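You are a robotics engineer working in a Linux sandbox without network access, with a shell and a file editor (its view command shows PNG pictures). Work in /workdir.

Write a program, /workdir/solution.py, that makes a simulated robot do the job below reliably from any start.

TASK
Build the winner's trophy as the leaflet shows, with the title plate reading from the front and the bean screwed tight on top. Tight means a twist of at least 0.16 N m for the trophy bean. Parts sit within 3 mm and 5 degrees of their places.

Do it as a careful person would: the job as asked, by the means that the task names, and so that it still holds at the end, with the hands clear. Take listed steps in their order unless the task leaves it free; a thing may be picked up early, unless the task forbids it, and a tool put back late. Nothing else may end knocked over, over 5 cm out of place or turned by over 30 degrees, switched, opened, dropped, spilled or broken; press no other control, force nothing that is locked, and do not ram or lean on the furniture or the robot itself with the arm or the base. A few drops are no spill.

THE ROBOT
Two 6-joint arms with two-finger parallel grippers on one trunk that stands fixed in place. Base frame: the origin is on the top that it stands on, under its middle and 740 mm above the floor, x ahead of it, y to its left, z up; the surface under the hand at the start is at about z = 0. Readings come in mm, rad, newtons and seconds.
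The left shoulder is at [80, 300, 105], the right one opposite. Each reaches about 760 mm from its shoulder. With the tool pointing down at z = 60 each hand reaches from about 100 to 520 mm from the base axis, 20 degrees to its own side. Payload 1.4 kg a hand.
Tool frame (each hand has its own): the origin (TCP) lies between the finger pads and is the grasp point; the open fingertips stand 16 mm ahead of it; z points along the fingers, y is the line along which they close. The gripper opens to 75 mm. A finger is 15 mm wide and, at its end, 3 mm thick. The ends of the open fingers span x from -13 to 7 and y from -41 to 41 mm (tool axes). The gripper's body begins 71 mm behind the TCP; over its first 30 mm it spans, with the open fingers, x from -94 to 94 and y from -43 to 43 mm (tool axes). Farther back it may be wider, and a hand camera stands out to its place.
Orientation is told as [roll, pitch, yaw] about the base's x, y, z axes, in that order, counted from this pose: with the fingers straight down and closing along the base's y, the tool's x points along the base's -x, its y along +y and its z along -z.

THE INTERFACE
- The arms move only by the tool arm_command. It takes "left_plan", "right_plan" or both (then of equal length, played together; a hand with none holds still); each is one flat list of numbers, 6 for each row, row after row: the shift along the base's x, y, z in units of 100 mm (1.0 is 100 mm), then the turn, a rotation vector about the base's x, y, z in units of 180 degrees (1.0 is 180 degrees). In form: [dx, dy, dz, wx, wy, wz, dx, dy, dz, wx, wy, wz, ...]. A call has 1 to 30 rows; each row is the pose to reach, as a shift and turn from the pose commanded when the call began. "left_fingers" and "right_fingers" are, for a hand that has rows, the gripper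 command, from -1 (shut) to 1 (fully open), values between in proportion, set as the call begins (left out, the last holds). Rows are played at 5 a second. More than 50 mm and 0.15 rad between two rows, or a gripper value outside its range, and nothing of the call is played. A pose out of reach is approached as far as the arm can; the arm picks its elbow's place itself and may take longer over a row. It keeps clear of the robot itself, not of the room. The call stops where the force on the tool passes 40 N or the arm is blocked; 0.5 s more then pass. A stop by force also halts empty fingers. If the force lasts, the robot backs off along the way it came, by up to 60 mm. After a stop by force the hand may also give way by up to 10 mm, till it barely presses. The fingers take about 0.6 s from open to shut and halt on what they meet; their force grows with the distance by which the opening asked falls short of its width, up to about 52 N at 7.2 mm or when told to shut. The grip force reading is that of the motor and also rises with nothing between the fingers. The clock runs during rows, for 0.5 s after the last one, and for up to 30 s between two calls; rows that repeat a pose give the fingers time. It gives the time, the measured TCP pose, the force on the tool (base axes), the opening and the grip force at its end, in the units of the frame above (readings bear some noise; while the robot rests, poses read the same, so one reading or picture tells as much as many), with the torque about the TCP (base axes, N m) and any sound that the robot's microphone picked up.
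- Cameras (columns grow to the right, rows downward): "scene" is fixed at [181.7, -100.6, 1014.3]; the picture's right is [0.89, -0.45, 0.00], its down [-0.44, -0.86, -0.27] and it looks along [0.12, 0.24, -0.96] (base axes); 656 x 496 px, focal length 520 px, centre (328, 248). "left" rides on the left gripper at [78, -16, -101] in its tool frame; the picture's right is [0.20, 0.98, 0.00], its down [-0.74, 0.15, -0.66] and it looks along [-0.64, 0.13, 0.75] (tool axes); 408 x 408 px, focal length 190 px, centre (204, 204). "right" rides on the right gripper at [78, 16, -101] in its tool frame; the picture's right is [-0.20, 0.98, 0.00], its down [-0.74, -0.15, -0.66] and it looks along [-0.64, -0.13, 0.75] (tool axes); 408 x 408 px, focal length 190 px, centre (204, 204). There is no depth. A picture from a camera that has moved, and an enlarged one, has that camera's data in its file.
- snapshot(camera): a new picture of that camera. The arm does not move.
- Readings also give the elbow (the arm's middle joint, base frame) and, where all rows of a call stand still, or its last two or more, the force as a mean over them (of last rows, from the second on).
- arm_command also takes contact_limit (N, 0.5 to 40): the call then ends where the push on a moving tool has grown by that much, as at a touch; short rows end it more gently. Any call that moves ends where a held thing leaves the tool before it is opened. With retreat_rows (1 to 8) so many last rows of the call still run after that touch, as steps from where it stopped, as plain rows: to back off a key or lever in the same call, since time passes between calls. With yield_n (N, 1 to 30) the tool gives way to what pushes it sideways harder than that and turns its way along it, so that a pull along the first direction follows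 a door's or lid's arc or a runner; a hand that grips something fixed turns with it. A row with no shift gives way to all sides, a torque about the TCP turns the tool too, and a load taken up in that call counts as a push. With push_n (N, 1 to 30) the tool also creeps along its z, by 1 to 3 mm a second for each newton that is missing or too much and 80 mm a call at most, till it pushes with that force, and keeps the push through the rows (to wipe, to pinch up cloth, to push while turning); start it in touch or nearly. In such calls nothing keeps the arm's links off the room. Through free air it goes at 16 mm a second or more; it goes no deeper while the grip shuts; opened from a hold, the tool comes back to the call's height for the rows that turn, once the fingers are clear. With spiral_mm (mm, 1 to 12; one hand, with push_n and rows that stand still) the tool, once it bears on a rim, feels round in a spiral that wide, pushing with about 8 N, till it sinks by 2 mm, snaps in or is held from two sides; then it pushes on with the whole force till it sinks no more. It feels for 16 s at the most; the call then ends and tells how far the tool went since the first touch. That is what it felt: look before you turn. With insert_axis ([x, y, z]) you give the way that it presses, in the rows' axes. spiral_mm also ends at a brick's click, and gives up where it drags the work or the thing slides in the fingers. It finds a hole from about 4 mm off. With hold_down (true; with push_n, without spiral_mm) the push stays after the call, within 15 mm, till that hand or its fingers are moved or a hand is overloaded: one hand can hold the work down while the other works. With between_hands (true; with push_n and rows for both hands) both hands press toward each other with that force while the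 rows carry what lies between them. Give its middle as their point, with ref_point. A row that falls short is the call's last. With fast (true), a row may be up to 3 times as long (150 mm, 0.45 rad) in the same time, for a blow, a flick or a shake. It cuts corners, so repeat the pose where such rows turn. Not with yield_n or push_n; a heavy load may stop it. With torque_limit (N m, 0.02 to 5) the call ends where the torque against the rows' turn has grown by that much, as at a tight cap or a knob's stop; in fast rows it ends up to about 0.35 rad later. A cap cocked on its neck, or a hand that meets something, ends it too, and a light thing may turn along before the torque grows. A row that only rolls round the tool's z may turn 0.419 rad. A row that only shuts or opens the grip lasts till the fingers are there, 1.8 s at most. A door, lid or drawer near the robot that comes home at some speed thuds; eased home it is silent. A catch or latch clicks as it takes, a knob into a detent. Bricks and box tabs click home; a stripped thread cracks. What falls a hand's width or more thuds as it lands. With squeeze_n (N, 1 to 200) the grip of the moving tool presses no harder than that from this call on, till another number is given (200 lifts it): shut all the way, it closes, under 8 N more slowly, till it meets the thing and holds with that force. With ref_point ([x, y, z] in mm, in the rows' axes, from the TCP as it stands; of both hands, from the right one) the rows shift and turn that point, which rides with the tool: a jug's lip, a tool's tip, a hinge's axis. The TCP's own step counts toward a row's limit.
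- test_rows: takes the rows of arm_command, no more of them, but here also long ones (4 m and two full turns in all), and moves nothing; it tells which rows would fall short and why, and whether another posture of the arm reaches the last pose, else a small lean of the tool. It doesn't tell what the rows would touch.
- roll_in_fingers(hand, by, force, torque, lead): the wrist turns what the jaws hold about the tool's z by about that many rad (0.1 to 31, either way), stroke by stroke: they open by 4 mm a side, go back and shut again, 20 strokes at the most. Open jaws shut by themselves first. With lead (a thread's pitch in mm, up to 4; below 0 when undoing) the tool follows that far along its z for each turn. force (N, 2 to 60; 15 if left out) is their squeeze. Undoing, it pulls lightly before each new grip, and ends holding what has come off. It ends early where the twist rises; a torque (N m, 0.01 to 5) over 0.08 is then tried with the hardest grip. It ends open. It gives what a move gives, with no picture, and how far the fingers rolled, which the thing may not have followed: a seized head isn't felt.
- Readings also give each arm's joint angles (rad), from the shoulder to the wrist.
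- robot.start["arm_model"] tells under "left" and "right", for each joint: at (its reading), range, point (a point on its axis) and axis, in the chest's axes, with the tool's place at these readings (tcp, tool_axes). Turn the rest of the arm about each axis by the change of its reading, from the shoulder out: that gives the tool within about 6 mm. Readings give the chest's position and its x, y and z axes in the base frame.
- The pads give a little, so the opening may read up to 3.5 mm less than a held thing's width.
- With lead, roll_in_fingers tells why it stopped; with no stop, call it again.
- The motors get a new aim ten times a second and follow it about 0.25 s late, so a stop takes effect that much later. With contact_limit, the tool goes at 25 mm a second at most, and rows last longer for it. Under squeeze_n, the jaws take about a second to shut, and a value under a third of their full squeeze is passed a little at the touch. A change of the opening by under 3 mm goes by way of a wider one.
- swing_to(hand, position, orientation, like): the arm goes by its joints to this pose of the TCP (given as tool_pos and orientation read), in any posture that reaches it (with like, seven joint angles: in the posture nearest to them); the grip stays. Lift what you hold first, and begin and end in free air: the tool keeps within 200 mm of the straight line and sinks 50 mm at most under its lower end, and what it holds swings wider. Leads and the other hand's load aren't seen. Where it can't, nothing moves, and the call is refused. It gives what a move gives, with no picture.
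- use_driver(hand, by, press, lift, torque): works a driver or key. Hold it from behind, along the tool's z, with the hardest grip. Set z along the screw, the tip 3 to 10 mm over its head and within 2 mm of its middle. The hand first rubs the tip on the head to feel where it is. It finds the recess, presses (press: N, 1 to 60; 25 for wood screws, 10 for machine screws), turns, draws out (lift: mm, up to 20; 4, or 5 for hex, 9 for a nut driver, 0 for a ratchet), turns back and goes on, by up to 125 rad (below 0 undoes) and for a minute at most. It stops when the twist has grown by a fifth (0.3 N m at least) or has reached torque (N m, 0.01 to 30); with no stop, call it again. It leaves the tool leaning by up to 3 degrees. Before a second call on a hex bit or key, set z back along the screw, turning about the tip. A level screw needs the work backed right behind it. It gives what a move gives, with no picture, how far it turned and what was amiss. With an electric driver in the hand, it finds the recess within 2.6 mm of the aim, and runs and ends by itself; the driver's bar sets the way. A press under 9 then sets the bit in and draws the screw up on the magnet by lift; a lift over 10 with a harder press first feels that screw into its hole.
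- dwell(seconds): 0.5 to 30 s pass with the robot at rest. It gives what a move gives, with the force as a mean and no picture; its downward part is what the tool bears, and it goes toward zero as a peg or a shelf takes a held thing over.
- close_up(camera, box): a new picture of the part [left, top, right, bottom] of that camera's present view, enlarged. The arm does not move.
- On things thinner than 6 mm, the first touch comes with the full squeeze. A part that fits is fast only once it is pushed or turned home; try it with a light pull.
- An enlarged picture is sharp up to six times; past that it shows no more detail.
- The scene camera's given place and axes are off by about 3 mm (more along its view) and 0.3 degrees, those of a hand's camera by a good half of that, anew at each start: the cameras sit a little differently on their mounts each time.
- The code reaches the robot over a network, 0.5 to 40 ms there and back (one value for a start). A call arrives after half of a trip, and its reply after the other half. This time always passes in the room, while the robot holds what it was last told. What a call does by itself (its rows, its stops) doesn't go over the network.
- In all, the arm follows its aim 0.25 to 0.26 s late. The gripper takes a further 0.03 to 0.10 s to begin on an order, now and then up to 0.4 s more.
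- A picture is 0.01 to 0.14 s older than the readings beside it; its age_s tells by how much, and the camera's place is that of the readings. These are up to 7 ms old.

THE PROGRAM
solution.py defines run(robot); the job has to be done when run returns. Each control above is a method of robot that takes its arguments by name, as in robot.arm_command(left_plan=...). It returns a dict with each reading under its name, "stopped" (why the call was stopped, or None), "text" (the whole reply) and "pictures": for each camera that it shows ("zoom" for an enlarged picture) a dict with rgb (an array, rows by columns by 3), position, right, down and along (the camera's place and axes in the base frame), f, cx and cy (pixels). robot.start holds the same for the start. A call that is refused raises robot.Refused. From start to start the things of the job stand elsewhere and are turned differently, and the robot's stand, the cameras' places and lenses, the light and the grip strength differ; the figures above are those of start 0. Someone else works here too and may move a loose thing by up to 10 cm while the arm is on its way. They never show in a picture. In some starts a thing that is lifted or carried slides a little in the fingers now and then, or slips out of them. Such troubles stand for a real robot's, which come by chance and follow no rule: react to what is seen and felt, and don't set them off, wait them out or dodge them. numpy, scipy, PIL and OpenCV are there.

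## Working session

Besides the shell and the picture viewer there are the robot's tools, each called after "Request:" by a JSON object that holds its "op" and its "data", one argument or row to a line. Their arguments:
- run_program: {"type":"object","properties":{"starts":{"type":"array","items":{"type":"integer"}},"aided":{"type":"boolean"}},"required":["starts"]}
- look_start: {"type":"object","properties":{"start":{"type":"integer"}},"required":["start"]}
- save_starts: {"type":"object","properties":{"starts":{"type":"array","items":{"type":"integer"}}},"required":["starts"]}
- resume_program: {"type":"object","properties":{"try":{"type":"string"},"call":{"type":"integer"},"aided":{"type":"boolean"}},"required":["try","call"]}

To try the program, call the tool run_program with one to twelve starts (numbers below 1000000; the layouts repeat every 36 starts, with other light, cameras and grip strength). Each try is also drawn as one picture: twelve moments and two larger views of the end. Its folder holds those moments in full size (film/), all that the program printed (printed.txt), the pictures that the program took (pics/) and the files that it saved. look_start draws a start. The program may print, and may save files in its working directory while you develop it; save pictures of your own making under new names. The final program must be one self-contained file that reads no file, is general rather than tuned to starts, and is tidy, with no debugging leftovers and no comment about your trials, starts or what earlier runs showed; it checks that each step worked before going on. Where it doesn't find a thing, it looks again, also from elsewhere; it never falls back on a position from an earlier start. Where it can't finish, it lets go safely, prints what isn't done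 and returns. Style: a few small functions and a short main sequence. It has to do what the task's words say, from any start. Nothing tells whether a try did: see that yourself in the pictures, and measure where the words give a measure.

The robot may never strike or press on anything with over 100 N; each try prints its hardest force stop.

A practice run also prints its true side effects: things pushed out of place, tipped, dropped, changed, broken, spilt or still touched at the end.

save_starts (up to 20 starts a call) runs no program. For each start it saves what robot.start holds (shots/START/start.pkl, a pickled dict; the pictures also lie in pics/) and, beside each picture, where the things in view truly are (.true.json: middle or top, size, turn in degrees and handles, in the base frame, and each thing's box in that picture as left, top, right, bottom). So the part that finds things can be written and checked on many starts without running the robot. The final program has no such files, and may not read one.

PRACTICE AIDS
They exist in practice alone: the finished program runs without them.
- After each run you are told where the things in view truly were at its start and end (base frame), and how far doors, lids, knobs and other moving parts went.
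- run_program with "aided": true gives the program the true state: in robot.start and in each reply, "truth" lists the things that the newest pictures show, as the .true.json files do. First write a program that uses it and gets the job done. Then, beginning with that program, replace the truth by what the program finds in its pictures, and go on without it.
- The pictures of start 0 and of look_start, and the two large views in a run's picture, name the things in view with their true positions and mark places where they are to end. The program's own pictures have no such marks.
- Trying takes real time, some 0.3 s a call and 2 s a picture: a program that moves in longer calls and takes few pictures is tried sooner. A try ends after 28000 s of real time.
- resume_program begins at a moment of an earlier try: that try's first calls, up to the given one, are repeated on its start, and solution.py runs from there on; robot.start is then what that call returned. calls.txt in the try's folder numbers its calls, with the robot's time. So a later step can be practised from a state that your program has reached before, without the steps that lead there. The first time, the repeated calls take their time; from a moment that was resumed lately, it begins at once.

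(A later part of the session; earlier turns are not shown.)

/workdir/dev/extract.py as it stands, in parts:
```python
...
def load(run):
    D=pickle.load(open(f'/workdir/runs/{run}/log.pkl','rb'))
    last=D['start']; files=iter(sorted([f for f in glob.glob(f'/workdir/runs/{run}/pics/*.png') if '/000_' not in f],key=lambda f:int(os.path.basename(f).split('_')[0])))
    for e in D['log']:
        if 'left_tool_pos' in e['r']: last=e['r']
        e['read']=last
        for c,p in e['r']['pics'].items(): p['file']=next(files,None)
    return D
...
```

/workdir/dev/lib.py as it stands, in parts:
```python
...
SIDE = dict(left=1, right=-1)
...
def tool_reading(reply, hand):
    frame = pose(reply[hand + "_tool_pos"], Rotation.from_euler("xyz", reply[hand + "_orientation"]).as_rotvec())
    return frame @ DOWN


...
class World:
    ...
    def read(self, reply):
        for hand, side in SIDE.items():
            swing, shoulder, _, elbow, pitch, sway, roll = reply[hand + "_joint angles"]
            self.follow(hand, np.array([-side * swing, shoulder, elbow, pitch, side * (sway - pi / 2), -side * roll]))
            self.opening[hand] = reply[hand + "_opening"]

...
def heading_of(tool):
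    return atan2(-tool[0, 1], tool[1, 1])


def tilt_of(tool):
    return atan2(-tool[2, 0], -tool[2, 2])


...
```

```bash
cd /workdir; for s in 109 110 111 112 115 116 117; do echo "== $s $(grep -E 'inspect cup' runs/031_start$s/notes.txt | tail -1 | cut -c1-70) strokes $(grep -c stroke runs/031_start$s/notes.txt) first: $(grep -m3 stroke runs/031_start$s/notes.txt | cut -d' ' -f6 | tr '\n' ' ')"; grep -E "stroke|TROUBLE bean" runs/031_start$s/notes.txt | sed 's/(\[[0-9.]*, [-0-9.]*, /(/g; s/, 0)/)/g' | cut -c1-200 | tail -5; done; cat runs/031_start109/printed.txt; ls runs/031_start109; grep -i -E "tight|went|screw" runs/031_start109/*.txt | head
```

```text
== 109 [294] inspect cup right None 2 [0.14 0.29 0.18] yaw -88.4 sd 0.8 {'nam strokes 25 first: 5.7 5.7 4.8 
[476] stroke True True gap 2.9 turned 23 [-1.   0.6  0.1] [0.03, 0.08, -0.04] [(230.0], 41.0), (165.0], -89.0), (105.0], -90.0)]
[482] stroke True True gap 3.7 turned 1 [-3.2  0.3  0.3] [0.06, -0.1, -0.09] [(230.0], 41.0), (165.0], -89.0), (105.0], -90.0)]
[488] stroke True True gap 2.6 turned 27 [-1.4  1.3 -0.4] [0.01, 0.1, -0.05] [(230.0], 40.0), (165.0], -89.0), (105.0], -90.0)]
[494] stroke True True gap 2.9 turned 1 [-2.4 -0.5  0. ] [0.01, 0.01, -0.01] [(230.0], 40.0), (165.0], -89.0), (105.0], -90.0)]
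[500] stroke True True gap 2.1 turned 1 [-2.8  0.7 -1.1] [-0.02, 0.03, -0.1] [(230.0], 40.0), (165.0], -89.0), (105.0], -90.0)]
== 110 [302] inspect cup right None 2 [-0.09 -0.23  0.24] yaw -92.0 sd 0.8 {' strokes 16 first: 5.7 5.4 5.4 
[437] stroke False False gap 2.1 turned 119 [-4.3 -0.3 -1.1] [0.07, -0.01, 0.05] [(230.0], -125.0), (165.0], -92.0), (105.0], -90.0)]
[443] stroke False True gap 1.6 turned 9 [-0.6  4.5 -0.7] [-0.03, -0.07, -0.02] [(230.0], -137.0), (165.0], -92.0), (105.0], -90.0)]
[449] stroke True False gap 1.5 turned 27 [-2.3 -4.4  3.6] [0.06, -0.01, 0.37] [(230.0], -165.0), (165.0], -93.0), (105.0], -91.0)]
[455] stroke False True gap 1.7 turned 2 [-0.3  4.4 -0.6] [-0.16, -0.03, -0.01] [(230.0], -165.0), (165.0], -93.0), (105.0], -91.0)]
[461] stroke True True gap 1.1 turned 1 [-0.2  0.1 -0.1] [0.16, 0.04, 0.08] [(230.0], -167.0), (165.0], -93.0), (105.0], -91.0)]
== 111 [419] inspect cup right 0 3 [0.37 0.02 0.56] yaw -92.2 sd 0.9 {'name': strokes 14 first: 6.2 7.5 5.6 
[537] stroke False False gap 5.2 turned 111 [ 0.  -3.7 -5. ] [0.13, -0.05, 0.09] [(231.0], -19.0), (165.0], -89.0), (105.0], -90.0)]
[543] stroke False False gap 2.9 turned 111 [ 0.9 -2.7 -2. ] [0.08, 0.02, 0.07] [(230.0], -133.0), (165.0], -89.0), (105.0], -90.0)]
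[549] stroke False False gap 2.5 turned 110 [ 0.4 -4.  -1.9] [0.05, -0.01, 0.04] [(230.0], 132.0), (165.0], -89.0), (105.0], -90.0)]
[555] stroke False True gap 2.2 turned 68 [0.8 1.5 1.6] [-0.09, 0.02, -0.13] [(230.0], 62.0), (165.0], -89.0), (105.0], -90.0)]
[561] stroke True True gap 2.0 turned 2 [-0.6 -0.6 -0.6] [0.0, 0.07, 0.04] [(230.0], 61.0), (165.0], -89.0), (105.0], -90.0)]
== 112 [282] inspect cup right None 2 [-0.04 -0.18  0.37] yaw -90.2 sd 0.8 {' strokes 15 first: 5.5 5.0 4.7 
[404] stroke False False gap 1.4 turned 111 [-3.8 -1.   0.1] [-0.03, -0.17, 0.02] [(230.0], 81.0), (165.0], -90.0), (105.0], -90.0)]
[410] stroke False False gap 0.8 turned 111 [-4.3  0.7 -0.2] [-0.03, -0.13, 0.02] [(230.0], -34.0), (165.0], -90.0), (105.0], -90.0)]
[416] stroke False False gap 0.5 turned 110 [0.3 0.7 2.1] [0.08, -0.05, 0.09] [(230.0], -100.0), (165.0], -90.0), (105.0], -90.0)]
[422] stroke False True gap 0.0 turned 5 [-2.4  5.8  0.1] [-0.13, 0.03, -0.14] [(230.0], -109.0), (165.0], -90.0), (105.0], -90.0)]
[428] stroke True True gap 0.5 turned 6 [-0.3  0.3 -0.4] [0.13, -0.02, 0.02] [(230.0], -116.0), (165.0], -90.0), (105.0], -90.0)]
== 115 [285] inspect cup right None 2 [ 0.61 -0.13 -0.02] yaw -90.6 sd 0.7 {' strokes 14 first: 6.1 6.2 5.5 
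[403] stroke False False gap 2.6 turned 116 [-4.4  0.4  0.2] [-0.14, -0.16, 0.05] [(230.0], 99.0), (165.0], -92.0), (105.0], -90.0)]
[409] stroke False False gap 1.9 turned 116 [-4.5 -0.4  0.2] [0.01, -0.1, 0.02] [(230.0], -17.0), (165.0], -92.0), (105.0], -90.0)]
[415] stroke False False gap 2.3 turned 116 [-2.8  1.6 -0.3] [0.01, -0.19, 0.11] [(230.0], -112.0), (165.0], -92.0), (105.0], -90.0)]
[421] stroke False True gap 1.3 turned 2 [-0.6  1.5 -1.8] [0.07, -0.05, 0.08] [(230.0], -117.0), (165.0], -92.0), (105.0], -90.0)]
[427] stroke True True gap 1.4 turned 1 [0.4 2.7 0.2] [0.09, 0.01, 0.0] [(230.0], -118.0), (165.0], -92.0), (105.0], -90.0)]
== 116 [293] inspect cup right None 2 [-0.05  0.35  0.47] yaw -90.4 sd 0.7 {' strokes 12 first: 5.2 5.0 4.3 
[400] stroke False False gap 4.3 turned 123 [1.1 2.5 2.9] [0.15, 0.05, 0.0] [(231.0], -95.0), (165.0], -90.0), (105.0], -90.0)]
[406] stroke False False gap 2.3 turned 122 [ 0.8 -4.2 -4.7] [0.26, 0.0, 0.05] [(231.0], 144.0), (165.0], -90.0), (105.0], -90.0)]
[412] stroke False False gap 2.4 turned 123 [ 0.9 -2.8 -1.1] [0.06, 0.03, 0.09] [(230.0], 12.0), (165.0], -90.0), (105.0], -90.0)]
[418] stroke False True gap 1.6 turned 112 [0.2 1.6 0.9] [0.04, -0.02, 0.02] [(230.0], -100.0), (165.0], -90.0), (105.0], -90.0)]
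[424] stroke True True gap 1.2 turned 7 [-1.1 -0.2  0.1] [-0.12, 0.11, 0.02] [(230.0], -104.0), (165.0], -90.0), (105.0], -90.0)]
== 117 [292] inspect cup right None 2 [-0.33 -0.16  0.62] yaw -90.1 sd 0.9 {' strokes 15 first: 5.9 6.9 5.9 
[417] stroke False False gap 2.3 turned 111 [-4.1 -0.3 -3.5] [-0.04, -0.17, 0.04] [(230.0], 82.0), (165.0], -90.0), (105.0], -90.0)]
[423] stroke False False gap 1.8 turned 110 [-1.3  0.1 -4. ] [0.06, -0.06, 0.05] [(230.0], -34.0), (165.0], -90.0), (105.0], -90.0)]
[429] stroke False False gap 1.3 turned 111 [-0.1 -0.3 -2.9] [-0.01, -0.16, 0.0] [(230.0], -101.0), (165.0], -90.0), (105.0], -90.0)]
[435] stroke False True gap 1.6 turned 7 [-0.5  4.3  0.5] [-0.05, -0.09, -0.02] [(230.0], -112.0), (165.0], -90.0), (105.0], -90.0)]
[441] stroke True True gap 1.5 turned 1 [ 1.3  2.5 -0.1] [0.1, -0.08, 0.0] [(230.0], -113.0), (165.0], -90.0), (105.0], -90.0)]
The trophy is built and the bean is tight.
calls.txt
film
film.png
log.pkl
notes.txt
pics
printed.txt
solution.py
state_bean_505.pkl
state_collar_205.pkl
state_column_170.pkl
state_cup_295.pkl
state_foot_139.pkl
state_lid_321.pkl
state_plate_107.pkl
state_saucer_266.pkl
state_stem_238.pkl
state_survey_71.pkl
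runs/031_start109/printed.txt:The trophy is built and the bean is tight.
```

```bash
cd /workdir; cat > dev/lg.py <<'E'
import pickle,sys,numpy as np,glob; sys.path.insert(0,'/workdir/dev')
G={}; exec(compile(open('/workdir/dev/lib.py').read(),'/workdir/dev/lib.py','exec'),G); globals().update({k:v for k,v in G.items() if not k.startswith('__')})
np.set_printoptions(precision=2,suppress=True,linewidth=170)
def log(s,r='*'): return pickle.load(open(sorted(glob.glob(f'/workdir/runs/{r}_start{s}/log.pkl'))[-1],'rb'))
def mot(r,h):
    s=SIDE[h]; a=r[h+'_joint angles']; return np.array([-s*a[0],a[1],a[3],a[4],s*(a[5]-pi/2),-s*a[6]])
def show(s,a,b):
    for e in log(s)['log'][a-1:b]:
        r=e['r']; h=next((h for h in SIDE if h+'_plan' in e['args']),None)
        if h: T=tool_reading(r,h); print(e['n'],'t %.1f'%r['time'],h,len(e['args'][h+'_plan'])//6,'rows',T[:3,3],'hd %.0f tilt %.0f'%(heading_of(T)*57.3,tilt_of(T)*57.3),mot(r,h),'open %.1f'%r[h+'_opening'],[(k,v) for k,v in r.items() if 'reach' in k or k in('heard','stopped') and v])
        else: print(e['n'],e['control'],e['args'].get('camera'))
if __name__=='__main__': show(*map(int,sys.argv[1:4]))
E
python dev/lg.py 108 345 351; python dev/lg.py 118 63 69; python dev/lg.py 113 135 137; python dev/lg.py 114 93 95;  python dev/lg.py 119 372 377; python - <<'E'
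import sys; sys.path.insert(0,'/workdir/dev')
from lg import *
for s,n in((118,80),(119,214)):
    print([t for e in log(s)['log'][:n] for t in e['r'].get('truth',[]) if 'title' in t['name']][-1])
E
grep -B8 -m1 "TROUBLE plate" runs/031_start119/notes.txt | cut -c1-200
```

```text
345 t 444.3 right 7 rows [ 136.7 -140.7   29.8] hd 126 tilt 33 [ 0.82 -0.44  2.56  0.89  0.56 -1.34] open 50.2 []
346 t 447.1 right 7 rows [ 136.8 -140.4   29.4] hd 126 tilt 33 [ 0.83 -0.44  2.56  0.88  0.56 -1.33] open 26.6 []
347 t 448.6 right 5 rows [ 136.4 -140.5   54.7] hd 126 tilt 33 [ 0.83 -0.47  2.48  1.    0.56 -1.33] open 26.6 []
348 t 449.8 right 3 rows [ 138.2 -141.8  100.6] hd 126 tilt 33 [ 0.81 -0.5   2.31  1.2   0.56 -1.35] open 26.6 []
349 t 453.5 right 14 rows [300.9  52.9 266.9] hd 53 tilt 36 [ 0.98  0.34  0.91  1.27 -0.04  0.04] open 26.4 []
350 t 454.3 left 13 rows [320.  482.9 360.4] hd 35 tilt 59 [ 0.61 -0.3   1.41  1.    0.01  0.  ] open 37.4 [('stopped', 'stopped in row 1 (right hand): the held thing left the tool; the commanded pose is now the measured one')]
351 t 456.3 right 7 rows [301.4  53.6 266.9] hd 53 tilt 36 [ 0.99  0.35  0.91  1.26 -0.05  0.04] open 0.0 []
63 t 67.3 left 7 rows [290.6 227.5  49.7] hd -71 tilt 12 [-0.35 -0.12  2.22  0.87 -0.13  0.88] open 25.0 []
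64 t 69.8 left 7 rows [290.6 226.5  48.8] hd -71 tilt 12 [-0.36 -0.12  2.23  0.87 -0.13  0.88] open 2.2 []
65 t 71.3 left 5 rows [292.2 229.9  73.6] hd -71 tilt 11 [-0.34 -0.14  2.14  0.98 -0.13  0.89] open 2.2 []
66 t 72.5 left 3 rows [293.5 231.5 119. ] hd -71 tilt 11 [-0.34 -0.15  1.97  1.16 -0.13  0.9 ] open 2.2 []
67 t 76.1 right 15 rows [ 326.8 -480.9  357.1] hd -34 tilt 59 [-0.6  -0.29  1.41  0.99  0.01 -0.01] open 74.9 []
68 t 82.0 left 22 rows [185.3 -16.5 117.5] hd -91 tilt 14 [-1.21  0.2   1.62  1.09 -0.07  0.38] open 0.0 [('stopped', 'stopped in row 22 (left hand): the held thing left the tool; the commanded pose is now the measured one'), ('heard', 'thud')]
69 t 83.9 left 7 rows [184.7 -16.7 117.7] hd -91 tilt 14 [-1.21  0.2   1.62  1.09 -0.07  0.38] open 0.0 []
135 t 185.8 right 5 rows [157.7 -85.4  28.9] hd 67 tilt 30 [ 1.11 -0.4   2.58  0.44  0.06 -0.04] open 56.0 []
136 close_up right
137 t 187.7 right 7 rows [156.4 -85.2  22. ] hd 67 tilt 30 [ 1.11 -0.39  2.6   0.41  0.05 -0.02] open 56.0 [('right hand out of reach, approached as far as the arm can', "row 5 (row 5: the arm would meet the robot's body; short by 5.0 mm and 0.0 rad)")]
93 t 127.5 left 16 rows [ 42.  137.   93.5] hd -176 tilt 36 [-1.3  -0.39  2.29  1.37 -0.61  1.81] open 75.0 []
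94 close_up left
95 t 129.2 left 5 rows [ 39.3 137.9  48.8] hd -177 tilt 36 [-1.31 -0.34  2.44  1.19 -0.62  1.81] open 75.0 [('left hand out of reach, approached as far as the arm can', "row 4 (row 4: the arm would meet the robot's body; short by 15.0 mm and 0.0 rad)")]
372 t 451.8 right 2 rows [ 247.6 -205.2  117.1] hd -7 tilt 56 [ 0.95 -0.79  2.54  0.76 -0.8   0.82] open 24.5 []
373 t 453.2 right 3 rows [ 247.5 -205.4  117.6] hd -7 tilt 56 [ 0.95 -0.79  2.54  0.76 -0.8   0.82] open 37.5 []
374 t 455.2 right 7 rows [ 201.5 -202.   153.8] hd -7 tilt 57 [ 1.34 -0.7   2.33  1.32 -0.99  1.37] open 37.5 []
375 close_up left
376 t 456.6 left 2 rows [179.7 -29.6 247.6] hd -70 tilt 73 [-1.23 -0.55  2.24  0.17  0.01 -0.01] open 75.0 []
377 t 460.5 right 28 rows [ 137.7 -233.8  257. ] hd 19 tilt 49 [ 1.09 -1.02  1.9   1.46 -0.4   0.71] open 49.5 [('right hand out of reach, approached as far as the arm can', 'row 9 (row 9: joint 4 at its end (1 is at the shoulder); short by 19.0 mm and 0.087 rad)')]
{'name': 'title plate', 'centre': [172.0, -68.0, 24.0], 'size': [90.0, 3.0, 36.0], 'yaw': -88.0, 'tilt': 11, 'foot_top_z': [0.0, 49.0]}
{'name': 'title plate', 'centre': [221.0, -7.0, 26.0], 'size': [90.0, 3.0, 36.0], 'yaw': -121.0, 'tilt': 6, 'foot_top_z': [8.0, 44.0]}
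[206]    fit right plinth share 0.66 side 3.4 depth 0.7 (d 324 f 863)
[206] SURVEYED foot(5) column(7) collar(6) stem(7) saucer(6) cup(7/0) lid(5) bean(5/177) plinth(10/0) leaflet(7/1) rest(6/-0) wall 606
[207] SAVED survey 162.4
[210]    fit right rest share 0.90 side 6.9 depth 1.4 (d 211 f 518)
[210]    fit right plate share 0.97 side 0.5 depth 0.4 (d 199 f 518)
[212]    fit right rest share 0.66 side 11.8 depth -1.6 (d 166 f 451)
[212]    fit right plate share 0.58 side 0.8 depth -0.4 (d 151 f 451)
[214] closed plate 0.0 [ 1.65  2.64 12.19] [ 0.52  0.13 -0.53] [ 1.26  0.94 11.18]
[214] TROUBLE plate the fingers did not get the plate {'name': 'title plate', 'centre': [221.0, -7.0, 26.0], 'size': [90.0, 3.0, 36.0], 'yaw': -121.0, 'tilt': 6, 'foot_top_z': [8.0, 44.0]}
```

```bash
cd /workdir && wc -l src/* && cat dev/build.sh && cat src/a_geometry.py src/b_shapes.py src/c_arms.py src/d_world.py
```

```text
  120 src/a_geometry.py
   33 src/b_shapes.py
   89 src/c_arms.py
  141 src/d_world.py
  181 src/e_outlines.py
  187 src/f_recognising.py
  194 src/g_motion.py
  120 src/h_views.py
  172 src/i_plans.py
  251 src/j_steps.py
  159 src/k_job.py
 1647 total
#!/bin/bash
# usage: build.sh [extra dev files]; writes lib.py (sources only) and solution.py
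cd /workdir; cat src/[a-z]_*.py > dev/lib.py; cat dev/lib.py "$@" > solution.py
"""Builds the winner's trophy: the plate into its slot, seven parts onto the rod, the bean on top.

One Kalman filter holds the places of all things together with the errors of the arms and
cameras. Outlines fitted to the pictures feed it, and every move is aimed through it.
Units are mm and rad, poses are 4 x 4 matrices.
"""
import collections
import contextlib
import copy
import itertools
from math import acos, asin, atan2, hypot, pi, radians

import cv2
import numpy as np
from numpy.linalg import inv, norm
from scipy.ndimage import gaussian_filter1d
from scipy.optimize import minimize
from scipy.spatial import ConvexHull
from scipy.spatial.transform import Rotation

# ---------------------------------------------------------------- geometry

X, Y, Z = np.eye(3)


def pose(shift=(0, 0, 0), turn=(0, 0, 0)):
    result = np.eye(4)
    result[:3, :3] = cv2.Rodrigues(np.array(turn, float))[0]
    result[:3, 3] = shift
    return result


def turn_of(frame):
    return Rotation.from_matrix(frame[:3, :3]).as_rotvec()


def yaw_of(frame):
    return atan2(frame[1, 0], frame[0, 0])


def wrap(angle):
    return (angle + pi) % (2 * pi) - pi


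def carry(frame, points):
    return np.asarray(points) @ frame[:3, :3].T + frame[:3, 3]


def raised(frame, height):
    return pose(height * Z) @ frame


def adjoint(frame):
    """Maps a small shift and turn in this frame to the same motion in the base frame."""
    axes, (x, y, z) = frame[:3, :3], frame[:3, 3]
    result = np.kron(np.eye(2), axes)
    result[:3, 3:] = np.array([[0, -z, y], [z, 0, -x], [-y, x, 0]]) @ axes
    return result


def between(start, end, step=30.0, angle=0.1):
    """Poses along the straight way from start (left out) to end."""
    shift, turn = end[:3, 3] - start[:3, 3], turn_of(inv(start) @ end)
    count = int(max(norm(shift) / step, norm(turn) / angle)) + 1
    return [pose(shift * t) @ start @ pose(turn=turn * t) for t in np.arange(1, count + 1) / count]


class Solid:
    """A convex body: its corners, its faces and a ball around it."""

    def __init__(self, points):
        hull = ConvexHull(points)
        self.points = points[hull.vertices]
        self.faces = np.unique(hull.equations.round(5), axis=0)
        self.middle = (points.min(0) + points.max(0)) / 2
        self.radius = norm(points - self.middle, axis=1).max()

    def heights(self, points):
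        return points @ self.faces[:, :3].T + self.faces[:, 3]

    def blocks(self, eye, points, margin):
        """Which of the sight lines from the eye to the points pass through this body."""
        near, far = self.heights(eye) - margin, self.heights(points) - margin
        share = near / (near - far + 1e-9)
        enter = np.where(near > 0, np.where(far < 0, share, 2), 0).max(1)
        return enter < np.where((near <= 0) & (far > 0), share, 1).min(1)


def ring(radius, z, x=0.0, flat=1.0, count=48):
    angle = np.arange(count) * 2 * pi / count
    return np.c_[x + radius * np.cos(angle), flat * radius * np.sin(angle), np.full(count, z)]


def lathe(*profile, **options):
    return Solid(np.vstack([ring(radius, z, **options) for radius, z in profile]))


def corners(xs, ys, zs):
    return np.array(list(itertools.product(xs, ys, zs)), float)


def block(*spans):
    return Solid(corners(*spans))


def clearance(movers, fixed, enough=40.0):
    """A lower bound of the distance between two lists of (solid, frame), told up to `enough`."""
    if not movers or not fixed:
        return enough
    balls = [np.array([[*carry(f, s.middle), s.radius] for s, f in group]) for group in (movers, fixed)]
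    apart = norm(balls[0][:, None, :3] - balls[1][:, :3], axis=2) - balls[0][:, 3:] - balls[1][:, 3]
    for i, j in np.argwhere(apart < enough):
        (a, frame_a), (b, frame_b) = movers[i], fixed[j]
        relative = inv(frame_a) @ frame_b
        gap = b.heights(carry(inv(relative), a.points)).min(0).max()
        if gap < enough:
            enough = min(enough, max(gap, a.heights(carry(relative, b.points)).min(0).max()))
    return enough


# ---------------------------------------------------------------- the things

ROD_X, ROD_TOP, PLINTH_TOP, SLOT_X = 12.0, 211.5, 42.0, -50.0
ORDER = ["foot", "column", "collar", "stem", "saucer", "cup", "lid"]
HEIGHT = dict(foot=18, column=34, collar=12, stem=20, saucer=20, cup=38, lid=17, bean=58, plate=36)
BEAN = [(15.4 * np.cos(t), 34.4 + 23.6 * np.sin(t)) for t in np.linspace(-1.2, 1.5, 12)]
HANDLE = [((36.6 + (7 + 3.3 * np.cos(b)) * np.cos(a)), 3.3 * np.sin(b), 23.5 + (7 + 3.3 * np.cos(b)) * np.sin(a))
          for a in np.linspace(-pi / 2, pi / 2, 9) for b in np.linspace(-pi / 2, pi / 2, 5)]
SOLIDS = dict(
    plinth=[Solid(np.vstack([corners((-x, x), (-y, y), zs) for x, y, zs in
                             ((65, 57, (3, 41)), (64, 58, (3, 41)), (64, 57, (2, PLINTH_TOP)))])),
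            block((SLOT_X - 6, SLOT_X + 6), (-50, 50), (PLINTH_TOP, 51)),
            lathe((3.8, PLINTH_TOP), (3.8, 209.8), (2.9, ROD_TOP), x=ROD_X)],
    foot=[lathe((27.2, 0), (28, 0.6), (28, 9.7), (19.3, 14)), lathe((19.3, 14), (17, 18))],
    column=[lathe((14.5, 0), (16.5, 8.5), (17, 17), (16.5, 25.5), (14.5, 34))],
    collar=[lathe((18.5, 0), (21, 2), (21, 10), (18.5, 12))],
    stem=[lathe((12.4, 0), (13, 0.6), (13, 19.4), (12.4, 20))],
    saucer=[lathe((19, 0), (42, 9), (42, 12.2)), lathe((14, 12.2), (14, 19), (13.2, 20))],
    cup=[lathe((15.8, 0), (27, 13.2), (29.3, 37.3), (28.6, 38)), Solid(np.vstack([HANDLE, corners((27,), (-2.3, 2.3), (13.2, 33.8))]))],
    lid=[lathe((28, 0), (29, 1), (29, 4), (12, 7.2)), lathe((12, 7.2), (12, 15.7), (11, 17))],
    bean=[lathe((12, 0), (12, 3), (8.3, 13.2)), lathe(*BEAN, flat=0.77, count=32)],
    plate=[block((-1.5, 1.5), (-45, 45), (0, 36))],
    rest=[block((-22, 22), (-52, 52), (0, 8)), block((-5.7, 5.7), (-51, 51), (8, 17))],
    leaflet=[Solid(np.vstack([corners((-96, -93), (-210, 210), (0,)), corners((57,), (-210, 210), (265,))]))],
    stand=[lathe((52, 0), (52, 40), count=16), Solid(np.vstack([ring(36, 40, count=8), ring(30, 750, -300, count=8)])),
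           block((26, 97), (200, 400), (-9, 2)), block((26, 97), (-400, -200), (-9, 2))])
RIMS = dict(plinth=[corners((SLOT_X - 6, SLOT_X + 6), (-50, 50), (51,)), ring(2.9, ROD_TOP, ROD_X)],
            plate=[corners((-1.5, 1.5), ys, zs) for ys, zs in (((-45, 45), (36,)), ((45,), (0, 36)), ((-45,), (0, 36)))],
            rest=[corners((-22, 22), (-52, 52), (8,)), corners((-5.7, 5.7), (-51, 51), (17,))],
            foot=[ring(4.9, 18), ring(17, 18)],
            column=[ring(14.5, 34), ring(4.7, 34)], collar=[ring(21, 10), ring(5, 12)], stem=[ring(4.7, 20)],
            saucer=[ring(5, 20)], cup=[ring(28.6, 38), ring(26.8, 38)], lid=[ring(4.7, 17), ring(29, 4)])

# ---------------------------------------------------------------- the arms

SIDE = dict(left=1, right=-1)
OTHER = dict(left="right", right="left")
DOWN = pose(turn=pi * Y)
AXES = (Z, Y, Y, Y, Z, X)
STEPS = [pose(), pose(20 * X), pose(264 * Z, -pi / 2 * Y), pose((245, 0, 60)), pose(74 * X), pose()]
FLANGE = pose(turn=pi / 2 * Y) @ pose((44, 0, 166.3))
LOW = np.array([-2.58, -1.536, 0.035, -1.536, -1.45, -2.06])
HIGH = np.array([2.58, 2.06, 3.054, 1.536, 1.45, 2.06])
FRICTION = np.array([3.3, 10, 7.5, 8, 8.5, 4.5]) / 1000  # how far a motor trails its command
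BACKLASH = np.array([3.2, 0.9, 0.3, 0.5, 1.4, 1.2]) / 1000  # how far a link trails its motor
# Spreads of an arm's errors: joint zeros, sag, place of its base, of its tool, and a passing remainder.
ARM_SPREAD = np.r_[[0.01] * 3, [0.035] * 3, [0.008] * 3, [6] * 3, 0.005, 0.012, 0.005, [1.5] * 3, [0.005] * 3,
                   [0.8] * 3, [0.003] * 3]
LINKS = [[lathe((48, -105), (48, 45), count=12)], [block((-38, 38), (-45, 45), (-35, 300))],
         [Solid(np.vstack([corners((-35, 60), (-45, 45), (-35, 95)), corners((280,), (-38, 38), (25, 95))]))],
         [block((-30, 108), (-36, 36), (-34, 85))], [], []]
PALM = [block((-96, 6), (-43, 43), (-97, -70)), lathe((34, -215), (34, -97), x=-44, count=12),
        block((-94, -70), (-15, 15), (-125, -95))]
TIP = [(16, -4.5, 4.5, 1.6), (15.2, -6, 6.3, 2.7), (-12, -28.7, 7, 6.9)]
ROOT = [(-12, -28.7, 7, 6.9), (-55, -60, 7, 25), (-70, -60, 7, 25)]
SPUR = [(-42, -50, 7, 8), (-56, -96, 7, 14), (-70, -96, 7, 14)]
CORNER = np.array([7.0, 0, 16.0])  # the lowest point of a tilted finger


def finger_piece(sections, side, pad=0.0):
    """From sections of (z, least x, greatest x, thickness)."""
    return Solid(np.vstack([corners(xs, (side * pad, side * (pad + thick)), (z,)) for z, *xs, thick in sections]))


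FINGERS = {side: [finger_piece(piece, side) for piece in (TIP, ROOT, SPUR)] for side in (1, -1)}
SOLIDS["fingertips"] = [finger_piece(TIP, side, 37.6) for side in (1, -1)]
LENSES = {hand: [block((68, 100), (-17 * side - 16, -17 * side + 16), (-124, -96)),
                 block((-15, 80), (-24, 24), (-128, -113))] for hand, side in SIDE.items()}


def chain(hand, joints, base=np.eye(4)):
    """The frames of the six links and of the tool."""
    frames = [pose((60, 300 * SIDE[hand], 105)) @ base]
    for step, axis, angle in zip(STEPS, AXES, joints):
        frames.append(frames[-1] @ step @ pose(turn=axis * angle))
    return frames[1:] + [frames[-1] @ FLANGE]


def joints_for(hand, tool):
    """The joint angles at which the readings give this tool pose, or None."""
    wrist = tool @ inv(FLANGE)
    x, y, z = wrist[:3, 3] - (60, 300 * SIDE[hand], 105)
    swing = atan2(y, x)
    axes = pose(turn=-swing * Z) @ wrist
    pitch = atan2(-axes[2, 0], axes[0, 0])
    out, up = hypot(x, y) - 20 - 74 * np.cos(pitch), z + 74 * np.sin(pitch)
    span, forearm = hypot(out, up), hypot(245, 60)
    if not 15 < span < 264 + forearm - 3:
        return None
    shoulder = atan2(out, up) - acos((264 ** 2 + span ** 2 - forearm ** 2) / (528 * span))
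    elbow = pi - acos((264 ** 2 + forearm ** 2 - span ** 2) / (528 * forearm)) + atan2(60, 245)
    return np.array([swing, shoulder, elbow, pitch - shoulder - elbow + pi / 2,
                     asin(np.clip(axes[1, 0], -1, 1)), atan2(-axes[1, 2], axes[1, 1])])


def true_chain(hand, joints, errors):
    """The chain with the arm's errors, and the load on the three joints that sag."""
    frames = chain(hand, joints)
    reach = [frame[:2, 3] @ frames[0][:2, 0] for frame in frames]
    load = [np.dot([0, 0, 1.4, 0.7, 0.7, 0.4, 0.3], np.subtract(reach, reach[1])) / 800,
            np.dot([0, 0, 0, 0.7, 0.7, 0.4, 0.3], np.subtract(reach, reach[2])) / 500,
            np.dot([0, 0, 0, 0, 0.5, 0.1, 0.3], np.subtract(reach, reach[3])) / 100]
    frames = chain(hand, joints + errors[:6] + np.r_[0, (0.006 + errors[6:9]) * load, 0, 0],
                   pose(errors[9:12], errors[12:15]))
    frames[6] = frames[6] @ pose(*(errors[15:21] + errors[21:]).reshape(2, 3))
    return frames, load


def hand_bodies(hand, tool, opening):
    fingers = [(piece, tool @ pose(side * opening / 2 * Y)) for side in FINGERS for piece in FINGERS[side]]
    return fingers + [(solid, tool) for solid in PALM + LENSES[hand]]


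def link_bodies(frames):
    return [(solid, frame) for solids, frame in zip(LINKS, frames) for solid in solids]


def pointing(heading, tilt):
    """The tool closing level, with its fingers tilted from straight down toward the heading."""
    return pose(turn=heading * Z) @ pose(turn=-tilt * Y) @ DOWN


# ---------------------------------------------------------------- what is known of the world

def spread(shift, turn):
    """Six standard deviations from mm and degrees, each one number or three."""
    return np.r_[np.ones(3) * shift, np.radians(np.ones(3) * turn)]


def tool_reading(reply, hand):
    frame = pose(reply[hand + "_tool_pos"], Rotation.from_euler("xyz", reply[hand + "_orientation"]).as_rotvec())
    return frame @ DOWN


def camera_reading(picture):
    frame = pose(picture["position"])
    frame[:3, :3] = Rotation.from_matrix(np.c_[picture["right"], picture["down"], picture["along"]]).as_matrix()
    return frame


class World:
    """A tree of frames (hands, cameras, things) whose errors one Kalman filter estimates."""

    def __init__(self, start):
        self.state, self.cov = np.zeros(0), np.zeros((0, 0))
        self.slots, self.tree, self.give = {}, {}, {}
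        self.found, self.hunches = set(), {}
        self.motors, self.joints, self.opening = {}, {}, {}
        for hand in SIDE:
            self.renew(hand, ARM_SPREAD)
            mount = inv(tool_reading(start, hand)) @ camera_reading(start["pictures"][hand])
            self.put(hand + " camera", hand, mount, spread((1.1, 1.1, 1.8), 0.2))
        self.put("scene camera", None, camera_reading(start["pictures"]["scene"]), spread((3, 3, 8), 0.3))
        self.put("stand", None, pose(), spread(0, 0))
        self.read(start)

    def renew(self, name, deviations):
        """Forgets the estimate of a node's error."""
        if name not in self.slots:
            self.slots[name] = len(self.state) + np.arange(len(deviations))
            self.state, self.cov = np.pad(self.state, (0, len(deviations))), np.pad(self.cov, (0, len(deviations)))
        slots = self.slots[name]
        self.state[slots] = self.cov[slots] = self.cov[:, slots] = 0
        self.loosen(name, deviations)

    def loosen(self, name, deviations):
        """Adds doubt: one deviation for each error, or a matrix whose columns are ways to be off."""
        ways = np.diag(deviations) if deviations.ndim == 1 else deviations
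        self.cov[np.ix_(self.slots[name], self.slots[name])] += ways @ ways.T

    def put(self, name, parent, place, deviations):
        self.tree[name], self.give[name] = (parent, place), deviations
        self.renew(name, deviations)

    def follow(self, hand, motors):
        """Moves the links after the motors, through the backlash; the passing error fades on the way."""
        before = self.joints.get(hand, motors)
        self.motors[hand], self.joints[hand] = motors, np.clip(before, motors - BACKLASH, motors + BACKLASH)
        moved = norm(self.joints[hand] - before)
        slots, keep = self.slots[hand][21:], np.exp(-moved / 0.6 - min(0.05, 5 * moved))
        self.state[slots] *= keep
        self.cov[slots] *= keep
        self.cov[:, slots] *= keep
        self.cov[slots, slots] += (1 - keep ** 2) * ARM_SPREAD[21:] ** 2

    def read(self, reply):
        for hand, side in SIDE.items():
            swing, shoulder, _, elbow, pitch, sway, roll = reply[hand + "_joint angles"]
            self.follow(hand, np.array([-side * swing, shoulder, elbow, pitch, side * (sway - pi / 2), -side * roll]))
            self.opening[hand] = reply[hand + "_opening"]

    def links(self, hand, joints=None):
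        return true_chain(hand, self.joints[hand] if joints is None else joints, self.state[self.slots[hand]])[0]

    def frame(self, name):
        if name is None:
            return np.eye(4)
        if name in SIDE:
            return self.links(name)[6]
        parent, place = self.tree[name]
        return self.frame(parent) @ place @ pose(*self.state[self.slots[name]].reshape(2, 3))

    def jacobian(self, name):
        """How the frame moves with each error, as a motion in the base frame."""
        result = np.zeros((6, len(self.state)))
        if name in SIDE:
            frames, load = true_chain(name, self.joints[name], self.state[self.slots[name]])
            hinges = np.array([adjoint(frame)[:, 3:] @ axis for frame, axis in zip(frames, AXES)]).T
            base, tool = adjoint(pose(frames[0][:3, 3])), adjoint(frames[6])
            result[:, self.slots[name]] = np.hstack([hinges, hinges[:, 1:4] * load, base, tool, tool])
        elif name is not None:
            result = self.jacobian(self.parent(name))
            result[:, self.slots[name]] = adjoint(self.frame(name))
        return result

    def doubt(self, name, other, point):
        """The covariance of a point of one frame as seen from another."""
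        motion = adjoint(pose(-point))[:3] @ (self.jacobian(name) - self.jacobian(other))
        return motion @ self.cov @ motion.T

    def gain(self, motion, info, trust=1.0):
        cross = self.cov @ motion.T / trust
        return cross @ inv(np.eye(len(info)) + info @ motion @ cross)

    def learn(self, name, camera, motion, info, pull):
        """The Kalman update. A surprise is put down to the thing having shifted or to the arm's play."""
        hand = self.parent(camera)
        for share in 0.15 * 1.5 ** np.arange(8):
            if pull @ motion @ (self.gain(motion, info, 0.01) - self.gain(motion, info)) @ pull < 13:
                break
            self.loosen(name, share * self.give[name])
            if hand:
                self.loosen(hand, 2 * share * ARM_SPREAD * (np.arange(len(ARM_SPREAD)) >= 21))
        gain = self.gain(motion, info)
        self.state = self.state + gain @ pull
        cov = self.cov - gain @ info @ motion @ self.cov
        self.cov = (cov + cov.T) / 2

    def solve(self, hand, tool, margin=0.03):
        """The joint readings that truly bring the tool to this pose, or None."""
        aim = tool
        for _ in range(4):
            joints = joints_for(hand, aim)
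            if joints is None:
                return None
            aim = tool @ inv(self.links(hand, joints)[6]) @ aim
        return joints if (joints > LOW + margin).all() and (joints < HIGH - margin).all() else None

    def parent(self, name):
        return self.tree[name][0] if name in self.tree else None

    def things(self, parent=...):
        return [name for name in SOLIDS if name in self.tree and parent in (..., self.parent(name))]

    def bodies(self, names):
        return [(solid, frame) for name in names for frame in [self.frame(name)] for solid in SOLIDS[name]]

    def arm_bodies(self, hand, joints=None):
        frames = self.links(hand, joints)
        return hand_bodies(hand, frames[6], self.opening[hand]) + link_bodies(frames)
```

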